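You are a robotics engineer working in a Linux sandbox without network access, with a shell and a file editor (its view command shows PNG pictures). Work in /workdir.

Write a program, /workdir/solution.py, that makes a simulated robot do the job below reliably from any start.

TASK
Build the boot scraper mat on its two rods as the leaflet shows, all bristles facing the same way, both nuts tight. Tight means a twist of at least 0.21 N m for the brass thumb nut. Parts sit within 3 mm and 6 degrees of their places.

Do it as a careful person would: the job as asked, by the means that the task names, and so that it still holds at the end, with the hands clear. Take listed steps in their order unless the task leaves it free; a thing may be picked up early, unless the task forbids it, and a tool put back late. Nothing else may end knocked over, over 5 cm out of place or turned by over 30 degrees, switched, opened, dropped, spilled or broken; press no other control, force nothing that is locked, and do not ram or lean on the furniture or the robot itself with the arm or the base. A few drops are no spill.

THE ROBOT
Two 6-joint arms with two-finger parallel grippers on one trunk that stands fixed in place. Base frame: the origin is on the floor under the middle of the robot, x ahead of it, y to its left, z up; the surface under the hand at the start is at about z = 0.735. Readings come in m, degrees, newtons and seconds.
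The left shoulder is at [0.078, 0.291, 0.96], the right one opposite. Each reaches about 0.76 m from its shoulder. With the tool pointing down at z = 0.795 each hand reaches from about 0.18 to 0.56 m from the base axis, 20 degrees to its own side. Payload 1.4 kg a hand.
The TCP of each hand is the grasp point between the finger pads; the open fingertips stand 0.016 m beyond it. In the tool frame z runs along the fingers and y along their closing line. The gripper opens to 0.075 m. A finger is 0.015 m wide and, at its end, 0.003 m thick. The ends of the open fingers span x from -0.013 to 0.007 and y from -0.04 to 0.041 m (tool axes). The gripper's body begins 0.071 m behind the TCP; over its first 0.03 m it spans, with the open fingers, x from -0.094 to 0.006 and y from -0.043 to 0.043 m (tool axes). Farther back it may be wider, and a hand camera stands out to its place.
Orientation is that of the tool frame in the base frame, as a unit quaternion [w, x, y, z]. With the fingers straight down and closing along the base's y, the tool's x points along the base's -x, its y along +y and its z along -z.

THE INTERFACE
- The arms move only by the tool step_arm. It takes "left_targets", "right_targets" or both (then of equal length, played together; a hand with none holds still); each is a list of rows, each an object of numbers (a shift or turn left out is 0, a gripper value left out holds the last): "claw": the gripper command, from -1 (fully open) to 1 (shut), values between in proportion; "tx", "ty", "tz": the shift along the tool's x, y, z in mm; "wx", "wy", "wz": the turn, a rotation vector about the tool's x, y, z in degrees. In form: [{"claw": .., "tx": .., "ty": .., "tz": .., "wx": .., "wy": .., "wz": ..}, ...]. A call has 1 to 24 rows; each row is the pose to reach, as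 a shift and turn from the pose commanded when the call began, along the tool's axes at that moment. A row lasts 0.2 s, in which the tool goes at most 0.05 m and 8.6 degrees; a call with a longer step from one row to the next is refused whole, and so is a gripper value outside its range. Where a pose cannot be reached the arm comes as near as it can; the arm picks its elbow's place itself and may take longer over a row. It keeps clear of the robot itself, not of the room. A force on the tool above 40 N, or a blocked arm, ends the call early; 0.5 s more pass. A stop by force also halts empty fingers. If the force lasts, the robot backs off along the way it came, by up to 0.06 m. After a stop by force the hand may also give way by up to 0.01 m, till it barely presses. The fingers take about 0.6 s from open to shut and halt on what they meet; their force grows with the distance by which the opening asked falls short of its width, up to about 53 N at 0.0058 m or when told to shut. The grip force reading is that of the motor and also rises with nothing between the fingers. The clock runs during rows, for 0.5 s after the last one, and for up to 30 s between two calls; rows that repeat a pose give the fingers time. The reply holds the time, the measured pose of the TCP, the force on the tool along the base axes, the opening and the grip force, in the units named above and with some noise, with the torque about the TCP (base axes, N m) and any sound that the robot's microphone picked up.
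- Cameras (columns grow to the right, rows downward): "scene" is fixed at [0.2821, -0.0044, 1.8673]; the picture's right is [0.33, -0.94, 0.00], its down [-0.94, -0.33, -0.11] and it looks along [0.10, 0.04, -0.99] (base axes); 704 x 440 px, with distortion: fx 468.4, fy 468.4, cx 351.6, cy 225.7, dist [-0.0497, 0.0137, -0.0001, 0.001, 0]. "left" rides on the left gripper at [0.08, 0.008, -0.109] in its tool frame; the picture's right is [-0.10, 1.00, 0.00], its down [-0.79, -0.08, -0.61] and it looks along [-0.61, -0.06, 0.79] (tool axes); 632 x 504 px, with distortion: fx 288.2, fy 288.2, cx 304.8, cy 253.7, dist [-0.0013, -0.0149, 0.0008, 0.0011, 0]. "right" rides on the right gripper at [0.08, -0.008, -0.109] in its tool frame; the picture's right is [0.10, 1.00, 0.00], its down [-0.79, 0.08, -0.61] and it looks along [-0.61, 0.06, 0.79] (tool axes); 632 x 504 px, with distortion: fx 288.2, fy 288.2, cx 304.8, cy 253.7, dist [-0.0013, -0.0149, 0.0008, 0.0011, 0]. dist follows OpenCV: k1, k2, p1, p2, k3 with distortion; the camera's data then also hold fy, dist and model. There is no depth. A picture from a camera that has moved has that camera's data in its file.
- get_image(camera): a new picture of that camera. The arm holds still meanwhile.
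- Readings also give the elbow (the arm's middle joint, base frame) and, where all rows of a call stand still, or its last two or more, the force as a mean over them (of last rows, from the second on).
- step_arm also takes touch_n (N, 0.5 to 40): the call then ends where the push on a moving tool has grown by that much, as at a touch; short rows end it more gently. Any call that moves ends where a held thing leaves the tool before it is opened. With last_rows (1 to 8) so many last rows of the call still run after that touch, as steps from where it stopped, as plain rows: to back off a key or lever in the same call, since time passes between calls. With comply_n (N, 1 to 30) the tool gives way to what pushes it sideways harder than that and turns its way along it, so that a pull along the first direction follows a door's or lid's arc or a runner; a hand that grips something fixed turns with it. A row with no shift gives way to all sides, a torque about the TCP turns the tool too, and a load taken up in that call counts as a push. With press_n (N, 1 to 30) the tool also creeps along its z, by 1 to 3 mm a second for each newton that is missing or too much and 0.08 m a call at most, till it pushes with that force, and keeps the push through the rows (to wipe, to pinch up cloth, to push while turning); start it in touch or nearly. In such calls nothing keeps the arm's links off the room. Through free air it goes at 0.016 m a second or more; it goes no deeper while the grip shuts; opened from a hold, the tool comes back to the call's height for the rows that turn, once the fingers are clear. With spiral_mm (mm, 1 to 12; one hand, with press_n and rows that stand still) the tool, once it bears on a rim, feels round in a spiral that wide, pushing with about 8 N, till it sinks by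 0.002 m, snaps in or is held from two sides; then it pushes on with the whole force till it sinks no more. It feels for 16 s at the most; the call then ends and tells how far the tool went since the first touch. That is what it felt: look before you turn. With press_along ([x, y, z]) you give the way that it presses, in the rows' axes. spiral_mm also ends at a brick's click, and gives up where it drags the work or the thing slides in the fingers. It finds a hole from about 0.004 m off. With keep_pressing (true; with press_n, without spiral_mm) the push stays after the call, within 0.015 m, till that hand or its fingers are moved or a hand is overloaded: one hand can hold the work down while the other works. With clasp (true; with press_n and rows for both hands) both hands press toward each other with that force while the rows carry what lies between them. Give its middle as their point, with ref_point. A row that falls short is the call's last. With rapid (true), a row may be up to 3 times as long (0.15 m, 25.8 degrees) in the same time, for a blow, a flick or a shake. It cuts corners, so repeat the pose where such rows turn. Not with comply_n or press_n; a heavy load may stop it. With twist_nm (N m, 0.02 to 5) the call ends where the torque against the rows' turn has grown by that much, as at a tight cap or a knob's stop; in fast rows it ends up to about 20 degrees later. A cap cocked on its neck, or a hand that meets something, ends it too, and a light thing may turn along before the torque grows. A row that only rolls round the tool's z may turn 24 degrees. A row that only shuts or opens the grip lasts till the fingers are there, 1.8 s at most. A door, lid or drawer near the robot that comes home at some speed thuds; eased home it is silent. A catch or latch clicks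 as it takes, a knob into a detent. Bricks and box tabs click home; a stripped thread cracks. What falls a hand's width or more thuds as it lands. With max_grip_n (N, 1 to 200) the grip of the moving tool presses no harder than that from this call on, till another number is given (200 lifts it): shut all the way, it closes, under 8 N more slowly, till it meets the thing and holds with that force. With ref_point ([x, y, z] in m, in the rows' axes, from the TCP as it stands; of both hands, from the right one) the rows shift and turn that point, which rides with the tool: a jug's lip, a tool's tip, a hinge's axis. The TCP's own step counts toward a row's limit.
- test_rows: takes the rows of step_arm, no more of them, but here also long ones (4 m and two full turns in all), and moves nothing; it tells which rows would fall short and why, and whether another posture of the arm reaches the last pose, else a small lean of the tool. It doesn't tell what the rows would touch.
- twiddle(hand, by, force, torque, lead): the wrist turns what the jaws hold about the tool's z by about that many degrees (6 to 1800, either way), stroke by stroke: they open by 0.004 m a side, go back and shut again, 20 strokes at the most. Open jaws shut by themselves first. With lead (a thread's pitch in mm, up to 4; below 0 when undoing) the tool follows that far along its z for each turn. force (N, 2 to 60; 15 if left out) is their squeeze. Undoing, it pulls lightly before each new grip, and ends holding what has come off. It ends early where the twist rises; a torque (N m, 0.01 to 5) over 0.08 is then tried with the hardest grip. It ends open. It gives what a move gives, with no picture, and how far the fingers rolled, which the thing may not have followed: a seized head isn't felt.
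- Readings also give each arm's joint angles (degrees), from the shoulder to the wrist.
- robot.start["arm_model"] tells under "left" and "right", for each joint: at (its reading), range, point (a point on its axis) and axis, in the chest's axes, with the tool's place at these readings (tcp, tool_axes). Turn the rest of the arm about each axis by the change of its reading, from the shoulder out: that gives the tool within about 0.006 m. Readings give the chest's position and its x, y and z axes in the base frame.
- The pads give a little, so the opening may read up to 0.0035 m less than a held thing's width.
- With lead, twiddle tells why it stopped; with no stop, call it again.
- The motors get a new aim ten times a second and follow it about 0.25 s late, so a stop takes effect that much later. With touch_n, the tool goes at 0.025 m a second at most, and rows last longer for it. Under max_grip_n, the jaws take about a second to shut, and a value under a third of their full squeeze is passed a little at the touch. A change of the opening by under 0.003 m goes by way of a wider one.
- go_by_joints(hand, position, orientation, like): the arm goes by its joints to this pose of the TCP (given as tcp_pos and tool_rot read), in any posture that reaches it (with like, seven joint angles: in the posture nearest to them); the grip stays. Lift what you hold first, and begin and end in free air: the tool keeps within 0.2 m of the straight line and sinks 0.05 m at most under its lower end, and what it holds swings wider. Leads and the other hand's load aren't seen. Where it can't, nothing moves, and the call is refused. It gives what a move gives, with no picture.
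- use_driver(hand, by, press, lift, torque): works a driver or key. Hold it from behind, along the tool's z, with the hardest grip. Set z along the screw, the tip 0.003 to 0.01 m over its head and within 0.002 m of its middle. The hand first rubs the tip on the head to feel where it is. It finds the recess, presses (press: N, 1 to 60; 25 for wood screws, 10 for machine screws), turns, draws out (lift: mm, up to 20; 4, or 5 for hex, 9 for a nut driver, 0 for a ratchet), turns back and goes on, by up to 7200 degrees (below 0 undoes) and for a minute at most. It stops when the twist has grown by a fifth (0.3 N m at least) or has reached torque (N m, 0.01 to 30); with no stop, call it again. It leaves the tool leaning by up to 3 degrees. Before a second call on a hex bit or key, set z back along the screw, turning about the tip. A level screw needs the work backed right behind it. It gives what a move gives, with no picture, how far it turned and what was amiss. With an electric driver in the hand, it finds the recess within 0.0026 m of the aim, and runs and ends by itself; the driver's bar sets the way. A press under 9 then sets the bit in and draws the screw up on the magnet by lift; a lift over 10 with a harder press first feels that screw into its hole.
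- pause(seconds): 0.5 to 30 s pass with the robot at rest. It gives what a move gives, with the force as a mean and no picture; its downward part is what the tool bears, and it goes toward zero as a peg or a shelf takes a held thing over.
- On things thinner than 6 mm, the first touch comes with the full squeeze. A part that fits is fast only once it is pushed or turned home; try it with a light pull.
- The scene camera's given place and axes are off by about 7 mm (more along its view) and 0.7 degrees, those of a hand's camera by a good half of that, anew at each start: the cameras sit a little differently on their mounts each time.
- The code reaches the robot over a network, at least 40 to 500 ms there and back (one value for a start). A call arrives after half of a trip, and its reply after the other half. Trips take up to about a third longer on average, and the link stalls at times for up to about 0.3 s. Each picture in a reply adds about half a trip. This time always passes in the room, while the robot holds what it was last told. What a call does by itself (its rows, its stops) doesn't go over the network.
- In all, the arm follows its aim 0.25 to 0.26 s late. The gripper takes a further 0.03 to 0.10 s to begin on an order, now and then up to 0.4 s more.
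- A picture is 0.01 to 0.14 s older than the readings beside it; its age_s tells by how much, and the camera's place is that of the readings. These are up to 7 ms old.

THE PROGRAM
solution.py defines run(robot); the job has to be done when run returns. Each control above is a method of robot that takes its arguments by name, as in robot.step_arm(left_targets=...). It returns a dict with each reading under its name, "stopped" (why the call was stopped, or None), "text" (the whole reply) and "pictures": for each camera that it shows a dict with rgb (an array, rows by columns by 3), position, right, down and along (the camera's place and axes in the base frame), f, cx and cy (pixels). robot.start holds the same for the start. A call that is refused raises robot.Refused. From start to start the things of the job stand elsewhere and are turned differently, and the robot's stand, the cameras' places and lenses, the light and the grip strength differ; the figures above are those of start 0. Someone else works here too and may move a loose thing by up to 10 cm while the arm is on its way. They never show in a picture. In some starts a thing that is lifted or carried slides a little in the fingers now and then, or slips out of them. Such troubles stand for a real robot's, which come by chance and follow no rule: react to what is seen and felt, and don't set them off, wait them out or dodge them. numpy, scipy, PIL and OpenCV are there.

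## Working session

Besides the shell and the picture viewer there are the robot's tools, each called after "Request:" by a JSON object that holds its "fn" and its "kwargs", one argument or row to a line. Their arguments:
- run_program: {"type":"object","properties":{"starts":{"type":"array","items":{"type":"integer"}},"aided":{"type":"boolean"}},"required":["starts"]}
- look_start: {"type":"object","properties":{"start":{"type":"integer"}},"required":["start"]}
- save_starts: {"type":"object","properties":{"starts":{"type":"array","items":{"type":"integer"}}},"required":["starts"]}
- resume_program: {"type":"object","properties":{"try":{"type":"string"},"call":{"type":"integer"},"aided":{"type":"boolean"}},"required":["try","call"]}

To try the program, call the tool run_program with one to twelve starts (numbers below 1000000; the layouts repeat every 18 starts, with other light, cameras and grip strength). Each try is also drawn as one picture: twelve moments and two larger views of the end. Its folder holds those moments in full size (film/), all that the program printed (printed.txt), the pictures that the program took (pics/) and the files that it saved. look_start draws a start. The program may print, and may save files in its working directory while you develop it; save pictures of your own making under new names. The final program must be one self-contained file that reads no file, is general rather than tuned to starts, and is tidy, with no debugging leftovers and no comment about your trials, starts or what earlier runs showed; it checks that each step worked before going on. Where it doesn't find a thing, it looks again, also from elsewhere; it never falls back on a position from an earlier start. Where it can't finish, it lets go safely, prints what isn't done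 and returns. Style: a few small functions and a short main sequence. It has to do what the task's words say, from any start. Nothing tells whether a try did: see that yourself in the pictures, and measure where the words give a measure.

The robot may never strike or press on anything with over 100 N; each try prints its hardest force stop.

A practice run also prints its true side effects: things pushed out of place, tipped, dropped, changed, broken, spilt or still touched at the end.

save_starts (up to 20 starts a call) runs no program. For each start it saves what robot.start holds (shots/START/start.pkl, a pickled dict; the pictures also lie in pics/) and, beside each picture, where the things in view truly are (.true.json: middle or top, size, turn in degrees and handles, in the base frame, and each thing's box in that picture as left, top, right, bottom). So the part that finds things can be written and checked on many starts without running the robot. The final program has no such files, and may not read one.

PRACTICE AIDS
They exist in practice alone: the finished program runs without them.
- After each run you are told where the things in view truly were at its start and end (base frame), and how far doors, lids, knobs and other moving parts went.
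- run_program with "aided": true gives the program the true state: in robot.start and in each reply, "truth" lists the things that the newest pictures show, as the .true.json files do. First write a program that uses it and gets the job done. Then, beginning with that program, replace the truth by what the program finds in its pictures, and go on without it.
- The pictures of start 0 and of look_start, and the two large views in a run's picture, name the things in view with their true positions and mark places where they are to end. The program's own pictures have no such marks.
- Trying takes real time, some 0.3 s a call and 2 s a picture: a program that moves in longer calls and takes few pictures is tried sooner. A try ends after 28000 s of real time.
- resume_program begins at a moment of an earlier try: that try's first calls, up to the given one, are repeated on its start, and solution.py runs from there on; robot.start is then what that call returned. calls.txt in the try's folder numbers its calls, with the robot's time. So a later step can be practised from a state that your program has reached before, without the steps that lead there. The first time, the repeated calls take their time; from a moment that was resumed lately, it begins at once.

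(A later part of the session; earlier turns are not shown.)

```bash
cd /workdir; ls; wc -l src/*.py; cat tmp/mk.sh; cat src/a_base.py src/a_debug.py
```

```text
__pycache__
pics
runs
shots
solution.py
src
start0
tmp
  270 src/a_base.py
   65 src/a_debug.py
  285 src/b_view.py
  107 src/c_model.py
   97 src/d_parts.py
  121 src/e_arm.py
  176 src/f_cell.py
   54 src/g_survey.py
  170 src/h_pick.py
  193 src/i_thread.py
   83 src/j_long.py
   61 src/k_nut.py
   77 src/m_main.py
 1759 total
#!/bin/bash
cd /workdir; cat src/[a-y]*.py "$@" > solution.py && python3 -m py_compile solution.py && wc -l solution.py
"""Builds the boot scraper mat on its two rods.

Places are 4x4 poses in the fixture's frame: the origin lies on the board under the middle of the
base slat, x points away from the robot, y to its left, z up. Lengths are metres, angles degrees.
"""
from collections import namedtuple
from copy import copy
from itertools import product

import cv2
import numpy as np
from numpy.linalg import inv, norm
from scipy.linalg import block_diag
from scipy.optimize import linprog
from scipy.sparse.csgraph import dijkstra
from scipy.spatial.transform import Rotation

RNG = np.random.default_rng(0)


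class Failed(Exception):
    """A step did not work."""


class Lost(Failed):
    """A part is not where it was thought to be."""


# ---------------------------------------------------------------- poses

def shift(x=0.0, y=0.0, z=0.0):
    pose = np.eye(4)
    pose[:3, 3] = x, y, z
    return pose


def turn(axis, degrees):
    """Turns about axis 0, 1 or 2: one pose for each angle given."""
    angle = np.radians(degrees)
    pose = np.tile(np.eye(4), np.shape(angle) + (1, 1))
    i, j = (axis + 1) % 3, (axis + 2) % 3
    pose[..., i, i] = pose[..., j, j] = np.cos(angle)
    pose[..., j, i], pose[..., i, j] = np.sin(angle), -np.sin(angle)
    return pose


def to_pose(step):
    """Poses from steps: a shift, then a rotation vector."""
    steps = np.array(step, float).reshape(-1, 6)
    poses = np.tile(np.eye(4), (len(steps), 1, 1))
    poses[:, :3, :3], poses[:, :3, 3] = Rotation.from_rotvec(steps[:, 3:], degrees=True).as_matrix(), steps[:, :3]
    return poses.reshape(np.shape(step)[:-1] + (4, 4))


def to_step(pose):
    turns = Rotation.from_matrix(pose[..., :3, :3].reshape(-1, 3, 3)).as_rotvec(degrees=True)
    return np.concatenate([pose[..., :3, 3], turns.reshape(pose.shape[:-2] + (3,))], -1)


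def place(pose, points):
    return points @ np.swapaxes(pose[..., :3, :3], -1, -2) + pose[..., None, :3, 3]


def unit(vectors):
    return vectors / (norm(vectors, axis=-1, keepdims=True) + 1e-12)


def heading(pose):
    return np.degrees(np.arctan2(pose[1, 0], pose[0, 0]))


def pointing(yaw, lean):
    """The tool pointing down, leant forward by lean and turned by yaw; its fingers close level."""
    return turn(2, yaw) @ turn(1, 180.0 - np.asarray(lean))


# ---------------------------------------------------------------- shapes

Box = namedtuple('Box', 'middle half colour')
Round = namedtuple('Round', 'middle radius half colour')
Ridge = namedtuple('Ridge', 'corners outward colour')

TABLE_Z, BOARD_LEVEL = -0.012, 0.747
ROD_Y, ROD_RADIUS, ROD_TOP = 0.095, 0.0039, 0.216
BASE_TOP = 0.018
BOARD = Box((-0.038, 0.0005, TABLE_Z / 2), (0.1665, 0.3985, -TABLE_Z / 2), 'board')
BASE = Box((0, 0, 0.0086), (0.0179, 0.1347, 0.0086), 'dark')
RAILS = [Box((side * 0.0255, 0, 0.007), (0.0069, 0.0945, 0.007), 'light') for side in (1, -1)]
STOPS = [Box((0, side * 0.1424, 0.007), (0.0128, 0.0064, 0.007), 'light') for side in (1, -1)]
RODS = [Round((0, side * ROD_Y, 0.117), ROD_RADIUS, 0.0985, 'any') for side in (1, -1)]
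PEGS = [Round((x, 0.142, 0.006), 0.0068, 0.006, 'light') for x in (-0.155, -0.09)]

Outline = namedtuple('Outline', 'points outward weight colour')


def box_outline(box, eye):
    """The edges of a box that show from eye; its rims weigh more than its creases."""
    half, eye = np.array(box.half), eye - box.middle
    for axis, *signs in product(range(3), (1, -1), (1, -1)):
        across = [(axis + 1) % 3, (axis + 2) % 3]
        facing = signs * eye[across] > half[across]
        if facing.any():
            count = int(np.clip(half[axis] / 0.005, 2, 30))
            points = np.zeros((count, 3))
            points[:, across] = signs * half[across]
            points[:, axis] = np.linspace(-1, 1, count) * (half[axis] - 0.003)
            outward = unit(np.cross(np.eye(3)[axis], points - eye))
            outward *= np.sign((outward * (points - points * np.eye(3)[axis])).sum(1))[:, None]
            foot = axis != 2 and points[0, 2] < 0
            faint = foot or facing.all() or box.colour == 'coir'
            yield points + box.middle, outward, 0.4 if faint else 1.0, '' if facing.all() else box.colour


def round_outline(body, eye):
    """The rims and flanks of an upright cylinder that show from eye; with no height it is a hole's mouth."""
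    eye = eye - body.middle
    angles = np.linspace(0, 2 * np.pi, 32 if body.radius > 0.008 else 16, endpoint=False)
    radial = np.c_[np.cos(angles), np.sin(angles), 0 * angles]
    near = radial @ eye > body.radius
    for end in (1, -1) if body.half else (1,):
        points = radial * body.radius + [0, 0, end * body.half]
        outward = unit(np.cross(np.cross([0, 0, 1], radial), points - eye))
        open_end = end * eye[2] > body.half
        outward *= np.sign(outward @ [0, 0, end] * ~np.bool_(open_end) + (outward * radial).sum(1) * open_end)[:, None]
        rim = (near != open_end) if body.half else np.full(len(near), open_end)
        yield points[rim] + body.middle, outward[rim], 1.0, body.colour
        if open_end and body.half > 0.004 and body.radius > 0.008:
            yield points[near] + body.middle, outward[near], 0.4, ''
    if body.half > 0.002 and norm(eye[:2]) > body.radius:
        heights = np.linspace(-1, 1, int(np.clip(body.half / 0.0012, 3, 50))) * (body.half - 0.0015)
        for side in (1, -1):
            angle = np.arctan2(eye[1], eye[0]) + side * np.arccos(body.radius / norm(eye[:2]))
            outward = np.tile([np.cos(angle), np.sin(angle), 0], (len(heights), 1))
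            yield outward * body.radius + np.outer(heights, [0, 0, 1]) + body.middle, outward, 1.0, body.colour


def ridge_outline(ridge, eye):
    """A chain of straight edges that always shows."""
    for start, end in zip(ridge.corners, ridge.corners[1:]):
        points = np.linspace(start, end, int(norm(np.subtract(end, start)) / 0.002) + 2)
        outward = unit(np.cross(np.subtract(end, start), points - eye))
        yield points, outward * np.sign(outward @ ridge.outward)[:, None], 1.0, ridge.colour


def outline(shape, eye):
    """Points along the edges of a shape (a list of boxes, rounds and ridges), seen from eye in its own frame."""
    tracers = {Box: box_outline, Round: round_outline, Ridge: ridge_outline}
    edges = [edge for body in shape for edge in tracers[type(body)](body, eye)]
    counts = [len(edge[0]) for edge in edges]
    points, outward, weight, colour = zip(*edges)
    return Outline(np.vstack(points), np.vstack(outward), np.repeat(weight, counts), np.repeat(colour, counts))


def blocks_of(shape, pose=np.eye(4)):
    """A shape's solid bodies, each as a pose, half sizes and a radius by which it is wider all round."""
    return [(pose @ shift(*body.middle), np.array(body.half), 0.0) if isinstance(body, Box) else
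            (pose @ shift(*body.middle), np.array([0, 0, body.half]), body.radius)
            for body in shape if not isinstance(body, Ridge) and body.half]


def gap_to_blocks(balls, blocks):
    """For each set of balls, the least distance to the blocks, up to 0.06 m."""
    flat = balls.reshape(-1, 4)
    gaps = np.full(len(flat), 0.06)
    low, high = flat[:, :3].T - flat[:, 3] - 0.06, flat[:, :3].T + flat[:, 3] + 0.06
    for pose, half, radius in blocks:
        reach = abs(pose[:3, :3]) @ half + radius
        near = np.flatnonzero(low[2] < pose[2, 3] + reach[2])
        for axis in (0, 1):
            near = near[(low[axis, near] < pose[axis, 3] + reach[axis]) & (high[axis, near] > pose[axis, 3] - reach[axis])]
        x, y, z = np.maximum(abs((flat[near, :3] - pose[:3, 3]) @ pose[:3, :3]) - half, 0).T
        gaps[near] = np.minimum(gaps[near], np.hypot(np.maximum(np.hypot(x, y) - radius, 0), z) - flat[near, 3])
    return gaps.reshape(balls.shape[:-1]).min(-1)


def gap_to_balls(balls, others):
    """For each set of balls, the least distance to the other balls."""
    balls, others = balls.astype(np.float32), others.astype(np.float32)
    squares = (balls[..., :3] ** 2).sum(-1)[..., None] + (others[..., :3] ** 2).sum(-1)[..., None, :]
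    apart = np.sqrt(abs(squares - 2 * balls[..., :3] @ np.swapaxes(others[..., :3], -1, -2)))
    return ((apart - others[..., None, :, 3]).min(-1) - balls[..., 3]).min(-1)


def place_balls(pose, balls):
    centres = place(pose, balls[:, :3])
    return np.concatenate([centres, np.broadcast_to(balls[:, 3:], centres.shape[:-1] + (1,))], -1)


# ---------------------------------------------------------------- the arm's build

READ_ZERO = np.array([0, 0, 90, 0, 90, 0])
READ_RANGE = np.array([[-148, -70, 22, -88, 2, -118], [173, 118, 175, 88, 178, 118]])
UPPER_ARM, FOREARM, WRIST = 0.264, (0.245, 0.06), 0.074
FLANGE = turn(1, 90) @ shift(0.044, 0, 0.1664)
FINGERTIP, FULL_OPENING = 0.016, 0.075
LINKS = ((2, shift()), (1, shift(0.02)), (1, shift(z=UPPER_ARM)), (1, shift(FOREARM[0], 0, FOREARM[1])),
         (2, shift(WRIST)), (0, shift()))


def link_frames(joints):
    """The frames of the six links and of the tool, from the foot of the arm."""
    frames, pose = [], np.eye(4)
    for k, (axis, offset) in enumerate(LINKS):
        pose = pose @ offset @ turn(axis, joints[..., k])
        frames.append(pose)
    return frames + [pose @ FLANGE]


def solve_joints(tool):
    """The joint angles, elbow up, for tool poses from the foot of the arm; NaN where out of reach."""
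    hand = tool @ inv(FLANGE)
    swing = np.degrees(np.arctan2(hand[..., 1, 3], hand[..., 0, 3]))
    hand = turn(2, -swing) @ hand
    pitch = np.arctan2(-hand[..., 2, 0], hand[..., 0, 0])
    out, up = hand[..., 0, 3] - 0.02 - WRIST * np.cos(pitch), hand[..., 2, 3] + WRIST * np.sin(pitch)
    forearm = np.hypot(*FOREARM)
    bend = (out ** 2 + up ** 2 - UPPER_ARM ** 2 - forearm ** 2) / (2 * UPPER_ARM * forearm)
    bend = np.arccos(np.where(abs(bend) < 1, bend, np.nan))
    shoulder = np.degrees(np.arctan2(out, up) - np.arctan2(forearm * np.sin(bend), UPPER_ARM + forearm * np.cos(bend)))
    elbow = np.degrees(bend + np.arctan2(FOREARM[1], FOREARM[0])) - 90
    wrist = (np.degrees(pitch) - shoulder - elbow + 180) % 360 - 180
    yaw = np.degrees(np.arcsin(np.clip(hand[..., 1, 0], -1, 1)))
    rolled = turn(2, -yaw) @ turn(1, -np.degrees(pitch)) @ hand
    roll = np.degrees(np.arctan2(rolled[..., 2, 1], rolled[..., 1, 1]))
    return np.stack([swing, shoulder, elbow, wrist, yaw, roll], -1)


def gravity_torques(joints):
    """Roughly what the arm's own weight puts on each joint, in N m."""
    frames = link_frames(joints)
    masses = ((1, (0, 0, 0.13), 1.5), (2, (0.12, 0, 0.05), 1.0), (3, (0.05, 0, 0.02), 0.5), (5, (0.05, 0, 0), 1.0))
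    torques = np.zeros(np.shape(joints))
    for (k, (axis, _)), (link, centre, mass) in product(enumerate(LINKS), masses):
        if link >= k:
            lever = (frames[link] @ np.r_[centre, 1])[..., :3] - frames[k][..., :3, 3]
            torques[..., k] += (np.cross(lever, [0, 0, -9.8 * mass]) * frames[k][..., :3, axis]).sum(-1)
    return torques


def beads(start, end, radius, count=None):
    """Balls (x, y, z, radius) in a row."""
    count = count or int(norm(np.subtract(end, start)) / (1.2 * radius)) + 2
    return np.c_[np.linspace(start, end, count), np.full(count, radius)]


def hand_balls(opening):
    """Balls that fill the gripper and its camera, in the tool's frame."""
    balls = [beads((-0.044, 0, -0.105), (-0.044, 0, -0.19), 0.031), beads((-0.01, 0, -0.118), (0.07, 0, -0.118), 0.007),
             beads((0.087, 0, -0.118), (0.087, 0, -0.118), 0.018, 1), beads((-0.082, -0.01, -0.095), (-0.082, 0.01, -0.095), 0.016)]
    balls += [beads((-0.084, y, -0.073), (-0.005, y, -0.073), 0.014) for y in (-0.031, -0.01, 0.01, 0.031)]
    rows = ((0.0145, -0.005, 0.0015), (0.011, -0.009, 0.002), (0.006, -0.014, 0.0025), (0, -0.02, 0.003),
            (-0.008, -0.028, 0.0038), (-0.018, -0.038, 0.005), (-0.031, -0.053, 0.008), (-0.048, -0.096, 0.0125))
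    for side, (z, back, radius) in product((1, -1), rows):
        y = side * (opening / 2 + radius)
        balls.append(beads((back + radius, y, z), (0.007 - radius, y, z), radius, 5 if z > -0.005 else 6))
    return np.vstack(balls)


LINK_BALLS = {1: beads((0, 0, 0.035), (0, 0, UPPER_ARM), 0.042, 7),
              2: np.vstack([beads((0, 0, 0), (0.04, 0, 0.05), 0.048), beads((0.08, 0, 0.06), (0.245, 0, 0.06), 0.038)]),
              3: np.vstack([beads((0, 0, 0), (0.03, 0, 0.02), 0.04), beads((WRIST, 0, 0.05), (WRIST, 0, 0.07), 0.034)])}


def finger_edges(opening):
    """The rims of the two fingers as the hand's own camera sees them, in the tool's frame."""
    outer = np.array([(7, 2.3, 12), (7, 5.9, -8), (7, 10.1, -20), (7, 19.7, -45)]) / 1000
    inner = np.array([(-6.3, 0, 14.2), (-16, 0, 4), (-23, 0, -6), (-34.5, 0, -25)]) / 1000
    tip = np.array([(7, 1.6, 13.6), (7, 0.2, 13.6)]) / 1000
    return [Ridge((corners + [0, opening / 2, 0]) * [1, side, 1], np.multiply(outward, [1, side, 1]), 'black')
            for side in (1, -1) for corners, outward in ((outer, (0, 1, 0)), (inner, (0, -1, 0)), (tip, (0, 0, 1)))]


import pickle, time, os
np.set_printoptions(suppress=True, linewidth=220, precision=4, legacy='1.25')
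LOGF = open('debug.txt', 'w') if __name__ != 'dev' else None
SENDS = open('sends.pkl', 'wb') if __name__ != 'dev' else None
STATE = dict(t=0, n=0, calls=0, t0=time.time())
MM = np.array([1e3, 1e3, 1e3, 1, 1, 1])
def STEP(pose): return (to_step(pose) * MM).round(1)
def DEBUG(*a):
    if LOGF is not None or STATE.get('loud'): print('[%d %.0fs c%.0f]' % (STATE['calls'], STATE['t'], time.process_time()), *a, file=LOGF, flush=True)
def TRACE(arm, batch, options, reply):
    if LOGF is None: return
    STATE['t'] = reply['t']
    extra = [l for l in reply['text'].split('\n') if not l.startswith(('t:', 'left_', 'right_', 'chest', 'left joints allow', 'right joints allow'))]
    DEBUG('   send', arm.name[0], len(batch), options or '', 'err', ((link_frames(arm.read)[-1] - link_frames(batch[-1])[-1])[:3, 3] * 1e3).round(1),
          'F', reply[arm.name + '_contact_force'], 'M', reply[arm.name + '_moment'], 'w', arm.opening, reply['stopped'] or '', *extra)
    pickle.dump((STATE['calls'], arm.name, np.array(batch), arm.read, arm.joints, options, {k: v for k, v in reply.items() if k not in ('pictures', 'truth')}, arm.load and arm.load.kind.name), SENDS); SENDS.flush()
def SHOW(tag, views, shape, pose, zoom=None):
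    if LOGF is None: return
    STATE['n'] += 1; ims = []
    for view in views:
        k = 1.5 if zoom is None else 4
        im = cv2.resize(view.picture['rgb'], None, fx=k, fy=k, interpolation=cv2.INTER_CUBIC)
        for u, v in (view.project(place(pose, view.edges(shape, pose)[0].points)) + .5) * k - .5:
            cv2.circle(im, (int(round(u * 16)), int(round(v * 16))), 14 if zoom is None or zoom < .1 else 30, (0, 255, 0), -1, cv2.LINE_AA, 4)
        if zoom is not None:
            u, v = np.clip(view.project(pose[:3, 3]) * k, 0, im.shape[1::-1]).astype(int); r = int(np.clip(zoom * k * 288 / norm(view.eye - pose[:3, 3]), 20, 1200))
            im = cv2.warpAffine(im, np.array([[1., 0, r - u], [0, 1, r - v]]), (2 * r, 2 * r))
            im = cv2.resize(im, (600, 600), interpolation=cv2.INTER_AREA)
        ims.append(im[::-1, ::-1, ::-1])
    name = 'v%03d_%d_%s.jpg' % (STATE['n'], STATE['calls'], tag); cv2.imwrite(name, np.hstack(ims)); DEBUG('   show', name)
def DUMP(name, data):
    if LOGF is not None: pickle.dump(data, open(name + '.pkl', 'wb'))
def VIEWS(tag, views, *more):
    DUMP('w%d_%s' % (STATE['calls'], tag), ([(v.picture, v.pose, v.white, v.balls, v.blocks, v.spread) for v in views], *more))
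class COUNTED:
    def __init__(self, robot): self.robot, self.start, self.Refused = robot, robot.start, robot.Refused
    def __getattr__(self, name):
        def call(**k):
            STATE['calls'] += 1
            return getattr(self.robot, name)(**k)
        return call
def CHECKPOINT(cell, tag=''):
    if LOGF is None: return
    cell.arms[0].send(np.array([cell.arms[0].aim]))
    DEBUG('CHECKPOINT', STATE['calls'], tag)
    DUMP('state%d' % STATE['calls'], dict(calls=STATE['calls'], cell={k: v for k, v in cell.__dict__.items() if k not in ('robot', 'parts', 'arms')},
        models=[arm.model.__dict__ | {'sightings': [tuple(s) for s in arm.model.sightings]} for arm in cell.arms],
        arms=[{k: v for k, v in a.__dict__.items() if k not in ('robot', 'model', 'other', 'load', 'reply', 'view')} for a in cell.arms],
        pictures={a.name: a.view.picture for a in cell.arms}, loads=[cell.parts.index(a.load) if a.load else None for a in cell.arms],
        parts=[p.__dict__ | {'kind': p.kind.name} for p in cell.parts]))
def RESTORE(robot, path):
    state = pickle.load(open(path, 'rb')); now = robot.start
    robot.start = pickle.load(open('/workdir/shots/0/start.pkl', 'rb'))
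    cell = Cell(robot); robot.start = now
    cell.__dict__.update(state['cell']); STATE['calls'] = state['calls']
    for p in state['parts']:
        part = Part(next(k for k in KINDS if k.name == p['kind']), p['pose']); part.__dict__.update({k: v for k, v in p.items() if k != 'kind'}); cell.parts.append(part)
    for arm, model, data, load in zip(cell.arms, state['models'], state['arms'], state['loads']):
        arm.model.__dict__.update(model); arm.model.sightings = [Sighting(*s) for s in model['sightings']]
        arm.__dict__.update(data); arm.load = None if load is None else cell.parts[load]
        if LOGF is not None: arm.note(now)
        arm.view = View(state['pictures'][arm.name], np.eye(4), arm.white)
    return cell
```

```bash
cd /workdir; cat src/b_view.py src/c_model.py
```

```text
# ---------------------------------------------------------------- pictures

EDGE_NOISE = 0.8
EXACT = np.zeros((6, 6))


def ramp(value, low, high):
    """0 at low, 1 at high."""
    return np.clip((value - low) / (high - low), 0, 1)


def colour_maps(rgb, white):
    """How much each pixel looks like each material, judged against the board's colour."""
    tone = np.log((rgb + 3) / (white + 3)).astype(np.float32)
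    light, red, yellow = tone[..., 1], tone[..., 0] - tone[..., 1], tone[..., 1] - tone[..., 2]
    wood, golden = ramp(red, 0.12, 0.2) * ramp(red, 0.75, 0.6), yellow - red
    return {'board': ramp(red, 0.17, 0.09) * ramp(light, -0.75, -0.3) * ramp(yellow, -0.12, -0.03) * ramp(yellow, 0.25, 0.13),
            'dark': wood * ramp(golden, 0.05, -0.04) * ramp(light, -0.25, -0.5),
            'light': wood * ramp(golden, -0.04, 0.03) * ramp(golden, 0.25, 0.15) * ramp(light, -1.4, -1.0),
            'coir': wood * ramp(golden, 0.12, 0.22) * ramp(golden, 0.7, 0.5),
            'brass': ramp(golden, 0.4, 0.6),
            'black': ramp(red, 0.22, 0.12) * ramp(yellow, 0.3, 0.15) * ramp(light, -0.75, -1.1)}


def given_pose(picture):
    pose = shift(*picture['position'])
    pose[:3, :3] = Rotation.from_matrix(np.c_[picture['right'], picture['down'], picture['along']]).as_matrix()
    return pose


class View:
    """A picture, the pose of its camera, how far things may seem off in it, and what hides them: balls and blocks."""

    def __init__(self, picture, pose, white=None, balls=np.zeros((0, 4)), blocks=()):
        self.picture, self.pose, self.balls, self.blocks = picture, pose, balls, list(blocks)
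        self.spread = EXACT
        self.rgb = cv2.GaussianBlur(picture['rgb'].astype(np.float32), (0, 0), 0.6)
        self.white = self.board_colour() if white is None else white
        self.maps = colour_maps(cv2.GaussianBlur(self.rgb, (0, 0), 0.7), self.white)

    def board_colour(self):
        """The board is the brighter part of what shows where it should lie."""
        points = RNG.uniform((-0.18, -0.3, 0), (0.1, 0.3, 0), (3000, 3))
        colours = self.sample(self.rgb, self.project(points[None, self.sees(points) | (np.arange(3000) == 0)]))[0]
        return np.median(colours[colours[:, 1] >= np.percentile(colours[:, 1], 50)], axis=0)

    def but(self, **changes):
        view = copy(self)
        vars(view).update(changes)
        return view

    def behind(self, blocks):
        return self.but(blocks=self.blocks + blocks)

    def corrected(self, fit, floor):
        """The view as it is known after a fit of fixed things; that is no better than floor."""
        return self.but(pose=inv(fit.pose) @ self.pose, spread=widened(fit.spread, doubt(floor, floor, 100 * floor, 100 * floor)))

    @property
    def eye(self):
        return self.pose[:3, 3]

    def project(self, points):
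        local = (points - self.eye) @ self.pose[:3, :3]
        depth = np.maximum(local[..., 2], 1e-3)
        x, y = local[..., 0] / depth, local[..., 1] / depth
        lens = self.picture
        k1, k2, p1, p2, k3 = lens['dist']
        r2 = np.minimum(x * x + y * y, 2.8)
        bulge = 1 + r2 * (k1 + r2 * (k2 + r2 * k3))
        return np.stack([lens['f'] * (x * bulge + 2 * p1 * x * y + p2 * (r2 + 2 * x * x)) + lens['cx'],
                         lens['fy'] * (y * bulge + 2 * p2 * x * y + p1 * (r2 + 2 * y * y)) + lens['cy']], -1)

    def sample(self, image, pixels, smooth=cv2.INTER_LINEAR):
        if not pixels.size:
            return np.zeros(pixels.shape[:-1] + image.shape[2:], np.float32)
        return cv2.remap(image, pixels.astype(np.float32), None, smooth, borderMode=cv2.BORDER_REPLICATE)

    def framed(self, points, border=4):
        pixels = self.project(points)
        inside = (pixels > border) & (pixels < np.array(self.rgb.shape[1::-1]) - border)
        return inside.all(-1) & ((points - self.eye) @ self.pose[:3, 2] > 0.02)

    def sees(self, points, blocks=()):
        return self.framed(points) & ~hidden(self.eye, points, self.balls, self.blocks + list(blocks))

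    def edges(self, shape, pose):
        """The part of a shape's outline that shows, and the size of a pixel at each of its points."""
        edge = outline(shape, (inv(pose) @ self.pose)[:3, 3])
        points = place(pose, edge.points)
        shown = self.sees(points, blocks_of(shape, pose))
        return Outline(*(field[shown] for field in edge)), norm(points[shown] - self.eye, axis=1) / self.picture['f']

    def contrast(self, edge, pixel, poses, width):
        """For each pose, how well the outline parts the shape's colours from their surroundings."""
        reach = edge.outward * (pixel * width)[:, None]
        inner, outer = (self.project(place(poses, edge.points + side * reach)) for side in (-1, 1))
        score = np.zeros(inner.shape[:-1], np.float32)
        for colour in set(edge.colour) - {''}:
            own = edge.colour == colour
            image = cv2.GaussianBlur(self.maps.get(colour, self.rgb), (0, 0), width / 2)
            step = self.sample(image, inner[:, own]) - self.sample(image, outer[:, own])
            score[:, own] = step if colour in self.maps else np.tanh(norm(step, axis=-1) / 40)
        return score @ edge.weight

    def foresee(self, shape, pose, spread):
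        """What would be left of a doubt about a shape's pose after fitting it to this view."""
        edge, pixel = self.edges(shape, pose)
        slopes = np.c_[edge.outward, np.radians(np.cross(edge.points, edge.outward))] * (edge.weight / pixel / EDGE_NOISE)[:, None]
        return np.linalg.cholesky(inv(slopes.T @ slopes + inv(spread @ spread.T)))

    def trace(self, points, outward, span):
        """The sharpest change of colour near each outline point: its pixel, its normal, whether it is clear."""
        pixels = self.project(points)
        normal = unit(self.project(points + 1e-4 * outward) - pixels)
        offsets = np.arange(-span - 1, span + 1.1, 0.5)
        line = pixels[:, None] + normal[:, None] * offsets[:, None]
        along = (normal[:, ::-1] * [1, -1])[:, None]
        profile = sum(self.sample(self.rgb, line + k * along, cv2.INTER_CUBIC) for k in (-1, 0, 1)) / 3
        slope = norm(profile[:, 2:] - profile[:, :-2], axis=2)
        peaks = slope[:, 1:-1] * (slope[:, 1:-1] >= np.maximum(slope[:, :-2], slope[:, 2:]))
        best = (peaks * np.exp(-(offsets[2:-2] / span) ** 2)).argmax(1)
        before, top, after = (slope[np.arange(len(best)), best + k] for k in range(3))
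        offset = offsets[best + 2] + np.clip(0.25 * (before - after) / np.minimum(before - 2 * top + after, -1e-6), -0.5, 0.5)
        return pixels + normal * offset[:, None], normal, peaks[np.arange(len(best)), best] > 5


def hidden(eye, points, balls, blocks):
    """Whether a ball or a block lies between the eye and each point."""
    rays, lengths = unit(points - eye), norm(points - eye, axis=1)
    centres = balls[:, :3] - eye
    ahead = rays @ centres.T
    depth = (balls[:, 3] * 1.1 + 0.001) ** 2 - (centres ** 2).sum(1) + ahead ** 2
    ball = (depth > 0) & (ahead > 0) & (ahead - np.sqrt(abs(depth)) < lengths[:, None])
    covered = (ball & (norm(centres, axis=1) > balls[:, 3] + 0.02)).any(1)
    for pose, half, radius in blocks:
        start, local = (eye - pose[:3, 3]) @ pose[:3, :3], rays @ pose[:3, :3] + 1e-9
        near, far = np.sort([(side * (half + [radius, radius, 0] - 0.0004) - start) / local for side in (1, -1)], 0)
        near, far = near.max(1), far.min(1)
        if radius:
            level = (local[:, :2] ** 2).sum(1)
            nearest = -local[:, :2] @ start[:2] / level
            chord = np.sqrt(np.maximum(nearest ** 2 - (start[:2] @ start[:2] - (radius - 0.0004) ** 2) / level, 0))
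            near, far = np.maximum(near, nearest - chord), np.minimum(far, nearest + chord)
        covered |= (near < np.minimum(far, lengths - 0.001)) & (far > 0)
    return covered


def doubt(across, up, tilt, yaw):
    """How far a pose may be off: a matrix that turns unit noise into steps."""
    return np.diag([across, across, up, tilt, tilt, yaw]) + 1e-6 * np.eye(6)


def widened(*spreads):
    """The sum of several doubts about the same pose."""
    return np.linalg.cholesky(sum(spread @ spread.T for spread in spreads))


def narrowed(spread, other):
    """What is left of two doubts about the same pose."""
    return inv(np.linalg.cholesky(inv(spread @ spread.T) + inv(other @ other.T))).T


def carried(pose, spread):
    """A doubt about the fixture's frame, as it tells on a pose in that frame."""
    return to_step(inv(pose) @ to_pose(1e-3 * spread.T) @ pose).T / 1e-3


def search(views, shape, pose, spread, widths, lead=0.0, tries=200):
    """Finds a shape's pose within about spread by trying ever nearer ones; lead scatters where it begins."""
    best, scatter = lead * RNG.normal(size=spread.shape[1]), np.eye(spread.shape[1])
    for width in widths:
        seen = [(view, *view.edges(shape, pose @ to_pose(spread @ best))) for view in views]
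        for _ in range(3):
            steps = np.vstack([best, RNG.multivariate_normal(best, scatter, tries)])
            poses = pose @ to_pose(steps @ spread.T)
            scores = sum(view.contrast(edge, pixel, poses, width) for view, edge, pixel in seen) - 0.5 * (steps ** 2).sum(1)
            good = steps[np.argsort(-scores)[:tries // 12]]
            best, scatter = good[0], (good - good[0]).T @ (good - good[0]) / len(good) + 0.15 * scatter
    return pose @ to_pose(spread @ best)


class Fit(namedtuple('Fit', 'pose spread shown met contrast slopes misses')):
    """A shape laid on pictures: for each one, how much outline shows, how much of it met an edge, and the step in
    colour across it. The misses that are left, with their slopes, hold for a fit to a single picture."""

    @property
    def support(self):
        return self.met.sum() / (self.shown.sum() + 1)

    @property
    def merit(self):
        return self.support * self.contrast


NUDGE = np.array([1e-5] * 3 + [1e-3] * 3)
NUDGES = to_pose(np.vstack([np.zeros(6), np.diag(NUDGE)]))


def misses_of(view, pose, edge, pixels, normal, clear, span):
    """By how many pixels an outline misses the traced edges, and those misses and their slopes, weighted."""
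    miss = ((view.project(place(pose @ NUDGES, edge.points)) - pixels) * normal).sum(-1)
    trust = edge.weight * clear / np.sqrt(1 + (miss[0] / (0.25 * span)) ** 2) / EDGE_NOISE
    return np.where(clear, miss[0], np.inf), miss[0] * trust, ((miss[1:] - miss[0]) * trust).T / NUDGE


def refine(views, shape, prior, spread, pose=None, spans=(2.5, 2, 1.5)):
    """Lays a shape's outline on the edges in the pictures, keeping it within about spread of the prior pose."""
    pose = prior if pose is None else pose
    stiffness = inv(np.linalg.cholesky(spread @ spread.T))
    drifts, count = np.zeros((len(views), 6)), len(views)
    levers = [carried(pose, view.spread) for view in views]

    def seeming():
        return [pose @ to_pose(lever @ drift) for lever, drift in zip(levers, drifts)]

    for span in spans:
        edges = [view.edges(shape, seen) for view, seen in zip(views, seeming())]
        traces = [view.trace(place(seen, edge.points), edge.outward @ seen[:3, :3].T, span)
                  for view, seen, (edge, _) in zip(views, seeming(), edges)]
        for _ in range(4):
            plain, misses, slopes = zip(*(misses_of(view, seen, edge, *trace, span)
                                          for view, seen, (edge, _), trace in zip(views, seeming(), edges, traces)))
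            system = np.block([[np.vstack(slopes), block_diag(*map(np.dot, slopes, levers))],
                               [block_diag(stiffness, np.eye(6 * count))]])
            step = np.linalg.lstsq(system, -np.hstack([*misses, stiffness @ to_step(inv(prior) @ pose), *drifts]), rcond=None)[0]
            pose, drifts = pose @ to_pose(step[:6]), drifts + step[6:].reshape(-1, 6)
    shown = np.array([edge.weight.sum() for edge, _ in edges])
    met = np.array([edge.weight @ (abs(miss) < 0.8) for (edge, _), miss in zip(edges, plain)])
    contrast = sum(view.contrast(*edge, seen[None], 2)[0] for view, edge, seen in zip(views, edges, seeming()))
    contrast /= sum(edge.weight[edge.colour != ''].sum() for edge, _ in edges) + 1
    basis, brief = np.linalg.qr(np.vstack([slopes[0], np.zeros((6, 6))]))
    return Fit(pose, np.linalg.cholesky(inv(system.T @ system)[:6, :6]), shown, met, contrast, brief,
               basis[:-6].T @ (misses[0] + slopes[0] @ step[:6]))


def locate(views, shape, prior, spread, widths, attempts, near=None):
    """The best fit of several searches; it ends early once two of them agree on a good one."""
    fits = [refine(views, shape, prior, spread, spans=(4, 3, 2, 1.5))]
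    for attempt in range(attempts):
        found = search(views, shape, prior, spread if near is None else near, widths, lead=0.8 * (attempt % 2))
        fits = sorted(fits + [refine(views, shape, prior, spread, found)], key=lambda fit: -fit.merit)
        if fits[1].support > 0.72 and fits[1].merit > 0.94 * fits[0].merit:
            break
    return fits[0]


CELL = 0.0025
GROUND = np.stack(np.meshgrid(np.arange(-0.38, 0.24, CELL), np.arange(-0.7, 0.7, CELL), 0.01, indexing='ij'), -1)[:, :, 0]


def top_view(views):
    """The views' colour maps laid on the board's plane and blended, the nearer and steeper ones counting more."""
    plan, total = {}, 1e-3
    for view in views:
        coarse = GROUND[2::4, 2::4]
        rays = view.eye - coarse
        worth = view.sees(coarse.reshape(-1, 3)).reshape(coarse.shape[:2]) * rays[..., 2] ** 2 / norm(rays, axis=2) ** 4
        worth = cv2.resize(cv2.erode(worth, np.ones((2, 2))), GROUND.shape[1::-1]).astype(np.float32)
        pixels, total = view.project(GROUND), total + worth
        plan = {colour: plan.get(colour, 0) + worth * view.sample(image, pixels) for colour, image in view.maps.items()}
    return {colour: image / total for colour, image in plan.items()}


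def likely_places(plan, shape, yaws, count):
    """The poses at which the top view looks most like the shape."""
    size = int(max(norm(pose[:2, 3]) + norm(half[:2]) + radius for pose, half, radius in blocks_of(shape)) / CELL) + 9
    window = np.stack(np.meshgrid(*[np.arange(-size, size + 1) * CELL] * 2, 0, indexing='ij'), -1)[:, :, 0]
    scores = []
    for yaw in yaws:
        gaps = {}
        for body in (body for body in shape if body.half):
            (pose, half, radius), = blocks_of([body], turn(2, yaw))
            gap = norm(np.maximum(abs(place(inv(pose), window)) - half, 0)[..., :2], axis=2) - radius
            gaps[body.colour] = np.minimum(gaps.get(body.colour, 1), gap)
        nearest = np.min(list(gaps.values()), axis=0)
        rim = (nearest > 0.006) & (nearest < 0.018)
        scores.append(sum(cv2.filter2D(plan[colour], -1, (gap <= 0) / (gap <= 0).sum() - rim / rim.sum())
                          for colour, gap in gaps.items()) / len(gaps))
    best, which = np.max(scores, axis=0), np.argmax(scores, axis=0)
    peaks = np.argwhere((best == cv2.dilate(best, np.ones((9, 9)))) & (best > 0.1))
    peaks = sorted(map(tuple, peaks), key=lambda peak: -best[peak])[:count]
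    return [shift(*GROUND[peak][:2]) @ turn(2, yaws[which[peak]]) for peak in peaks]


# ---------------------------------------------------------------- where an arm truly is

Sighting = namedtuple('Sighting', 'read camera slopes misses')

OFFSETS, FLEX, MOUNT, STAND = (slice(k, k + 6) for k in range(0, 24, 6))
USUAL_FLEX = np.array([0, 0.08, -0.05, 0.33, 0.5, 0])
JOINT_PLAY = np.array([0.08, 0.1, 0.1, 0.12, 0.12, 0.15])


def read_pose(reply, name):
    pose = shift(*reply[name + '_tcp_pos'])
    pose[:3, :3] = Rotation.from_quat(np.roll(reply[name + '_tool_rot'], -1)).as_matrix()
    return pose


class Model:
    """Tells an arm's true poses from its readings, and learns that from sightings of the fixture.

    Its terms are the joints' offsets, their flex under gravity, the camera's mount and the fixture's stand."""

    def __init__(self, name, start):
        self.side = 1 if name == 'left' else -1
        self.foot = shift(0.06, 0.3 * self.side, 0.96)
        self.lens = self.given_lens = inv(read_pose(start, name)) @ given_pose(start['pictures'][name])
        self.fixture = shift(0.45, 0, BOARD_LEVEL)
        self.terms, self.sightings = np.zeros(24), []
        self.prior = np.diag([1, 1, 1, 2, 2.5, 3.5] + [0.01, 0.06, 0.12, 0.25, 0.5, 0.5] + [0.0] * 12)
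        self.prior[MOUNT, MOUNT], self.prior[STAND, STAND] = doubt(0.003, 0.006, 0.35, 0.35), doubt(0.03, 0.002, 0.05, 1)
        self.spread = self.prior

    @property
    def base(self):
        """The robot's base frame in the fixture's frame."""
        return inv(self.fixture @ to_pose(self.terms[STAND]))

    @property
    def stand(self):
        """The foot of the arm in the fixture's frame."""
        return self.base @ self.foot

    @property
    def mount(self):
        """The camera in the tool's frame."""
        return self.lens @ to_pose(self.terms[MOUNT])

    def error(self, joints, terms=None):
        """How far the true joint angles lie from the read ones."""
        terms = self.terms if terms is None else terms
        return terms[..., OFFSETS] + (terms[..., FLEX] + USUAL_FLEX) * gravity_torques(joints)

    def reading(self, joints):
        return joints - self.error(joints - self.error(joints))

    def tool(self, joints):
        return self.stand @ link_frames(joints)[-1]

    def solve(self, tool):
        return solve_joints(inv(self.stand) @ tool)

    def room(self, joints):
        """How many degrees the joints are from the nearest end of their range."""
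        read = (joints - self.terms[OFFSETS]) * [-self.side, 1, 1, 1, self.side, -self.side] + READ_ZERO
        return np.nan_to_num(np.minimum(read - READ_RANGE[0], READ_RANGE[1] - read).min(-1), nan=-99)

    def camera(self, read, terms):
        stand = inv(self.fixture @ to_pose(terms[..., STAND])) @ self.foot
        return stand @ link_frames(read + self.error(read, terms))[-1] @ self.lens @ to_pose(terms[..., MOUNT])

    def expect(self, read):
        """The camera's pose, and how far the fixture may seem off from there: in all, and by the joints' play."""
        poses = self.camera(read, self.terms + np.vstack([np.zeros(24), 1e-3 * np.eye(24)]))
        slopes = to_step(poses[0] @ inv(poses[1:])).T / 1e-3
        play = np.hstack([slopes[:, OFFSETS] * JOINT_PLAY, slopes[:, MOUNT] @ doubt(2e-4, 2e-4, 0.03, 0.03)])
        return poses[0], widened(slopes @ self.spread, play), play

    def learn(self, read, camera, fit):
        """Adds a sighting, given the fit of the fixture as seen from camera."""
        blur = fit.slopes @ self.expect(read)[2]
        weight = inv(np.linalg.cholesky(np.eye(6) + blur @ blur.T))
        self.sightings.append(Sighting(read, inv(fit.pose) @ camera, weight @ fit.slopes, weight @ fit.misses))
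        self.adjust()

    def learn_mount(self, pictures):
        """Finds how the camera sits from where the open fingers show in its pictures."""
        views = [View(picture, self.lens, np.full(3, 140.0)) for picture in pictures]
        spread = to_step(self.lens @ to_pose(1e-3 * self.prior[MOUNT, MOUNT].T) @ inv(self.lens)).T / 1e-3
        fit = locate(views, finger_edges(FULL_OPENING), np.eye(4), spread, (8, 5, 3, 2), 4)
        DEBUG('mount', round(fit.support, 2), (to_step(inv(self.lens) @ inv(fit.pose) @ self.lens) * 1e3)[:3].round(1), (self.terms[MOUNT] * 1e3)[:3].round(1))
        if fit.support > 0.65:
            self.lens, self.terms[MOUNT] = inv(fit.pose) @ self.lens, 0
            about_tips = inv(self.lens) @ to_pose(1e-3 * doubt(0.0006, 0.0006, 0.35, 0.35)) @ self.lens
            self.prior[MOUNT, MOUNT] = to_step(about_tips).T / 1e-3
            self.adjust()

    def adjust(self):
        """Solves the terms anew from all sightings."""
        seen = Sighting(*map(np.array, zip(*self.sightings)))
        for _ in range(4):
            terms = self.terms + np.vstack([np.zeros(24), 1e-4 * np.eye(24)])
            drift = seen.camera @ inv(self.camera(seen.read, terms[:, None]))
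            misses = seen.misses + (seen.slopes @ to_step(drift)[..., None])[..., 0]
            misses = (misses / np.sqrt(1 + (misses[0] ** 2).sum(1, keepdims=True) / 25)).reshape(25, -1)
            system = np.vstack([(misses[1:] - misses[0]).T / 1e-4, inv(self.prior)])
            self.terms = self.terms - np.linalg.lstsq(system, np.r_[misses[0], inv(self.prior) @ self.terms], rcond=None)[0]
        self.spread = inv(np.linalg.qr(system, 'r'))
```

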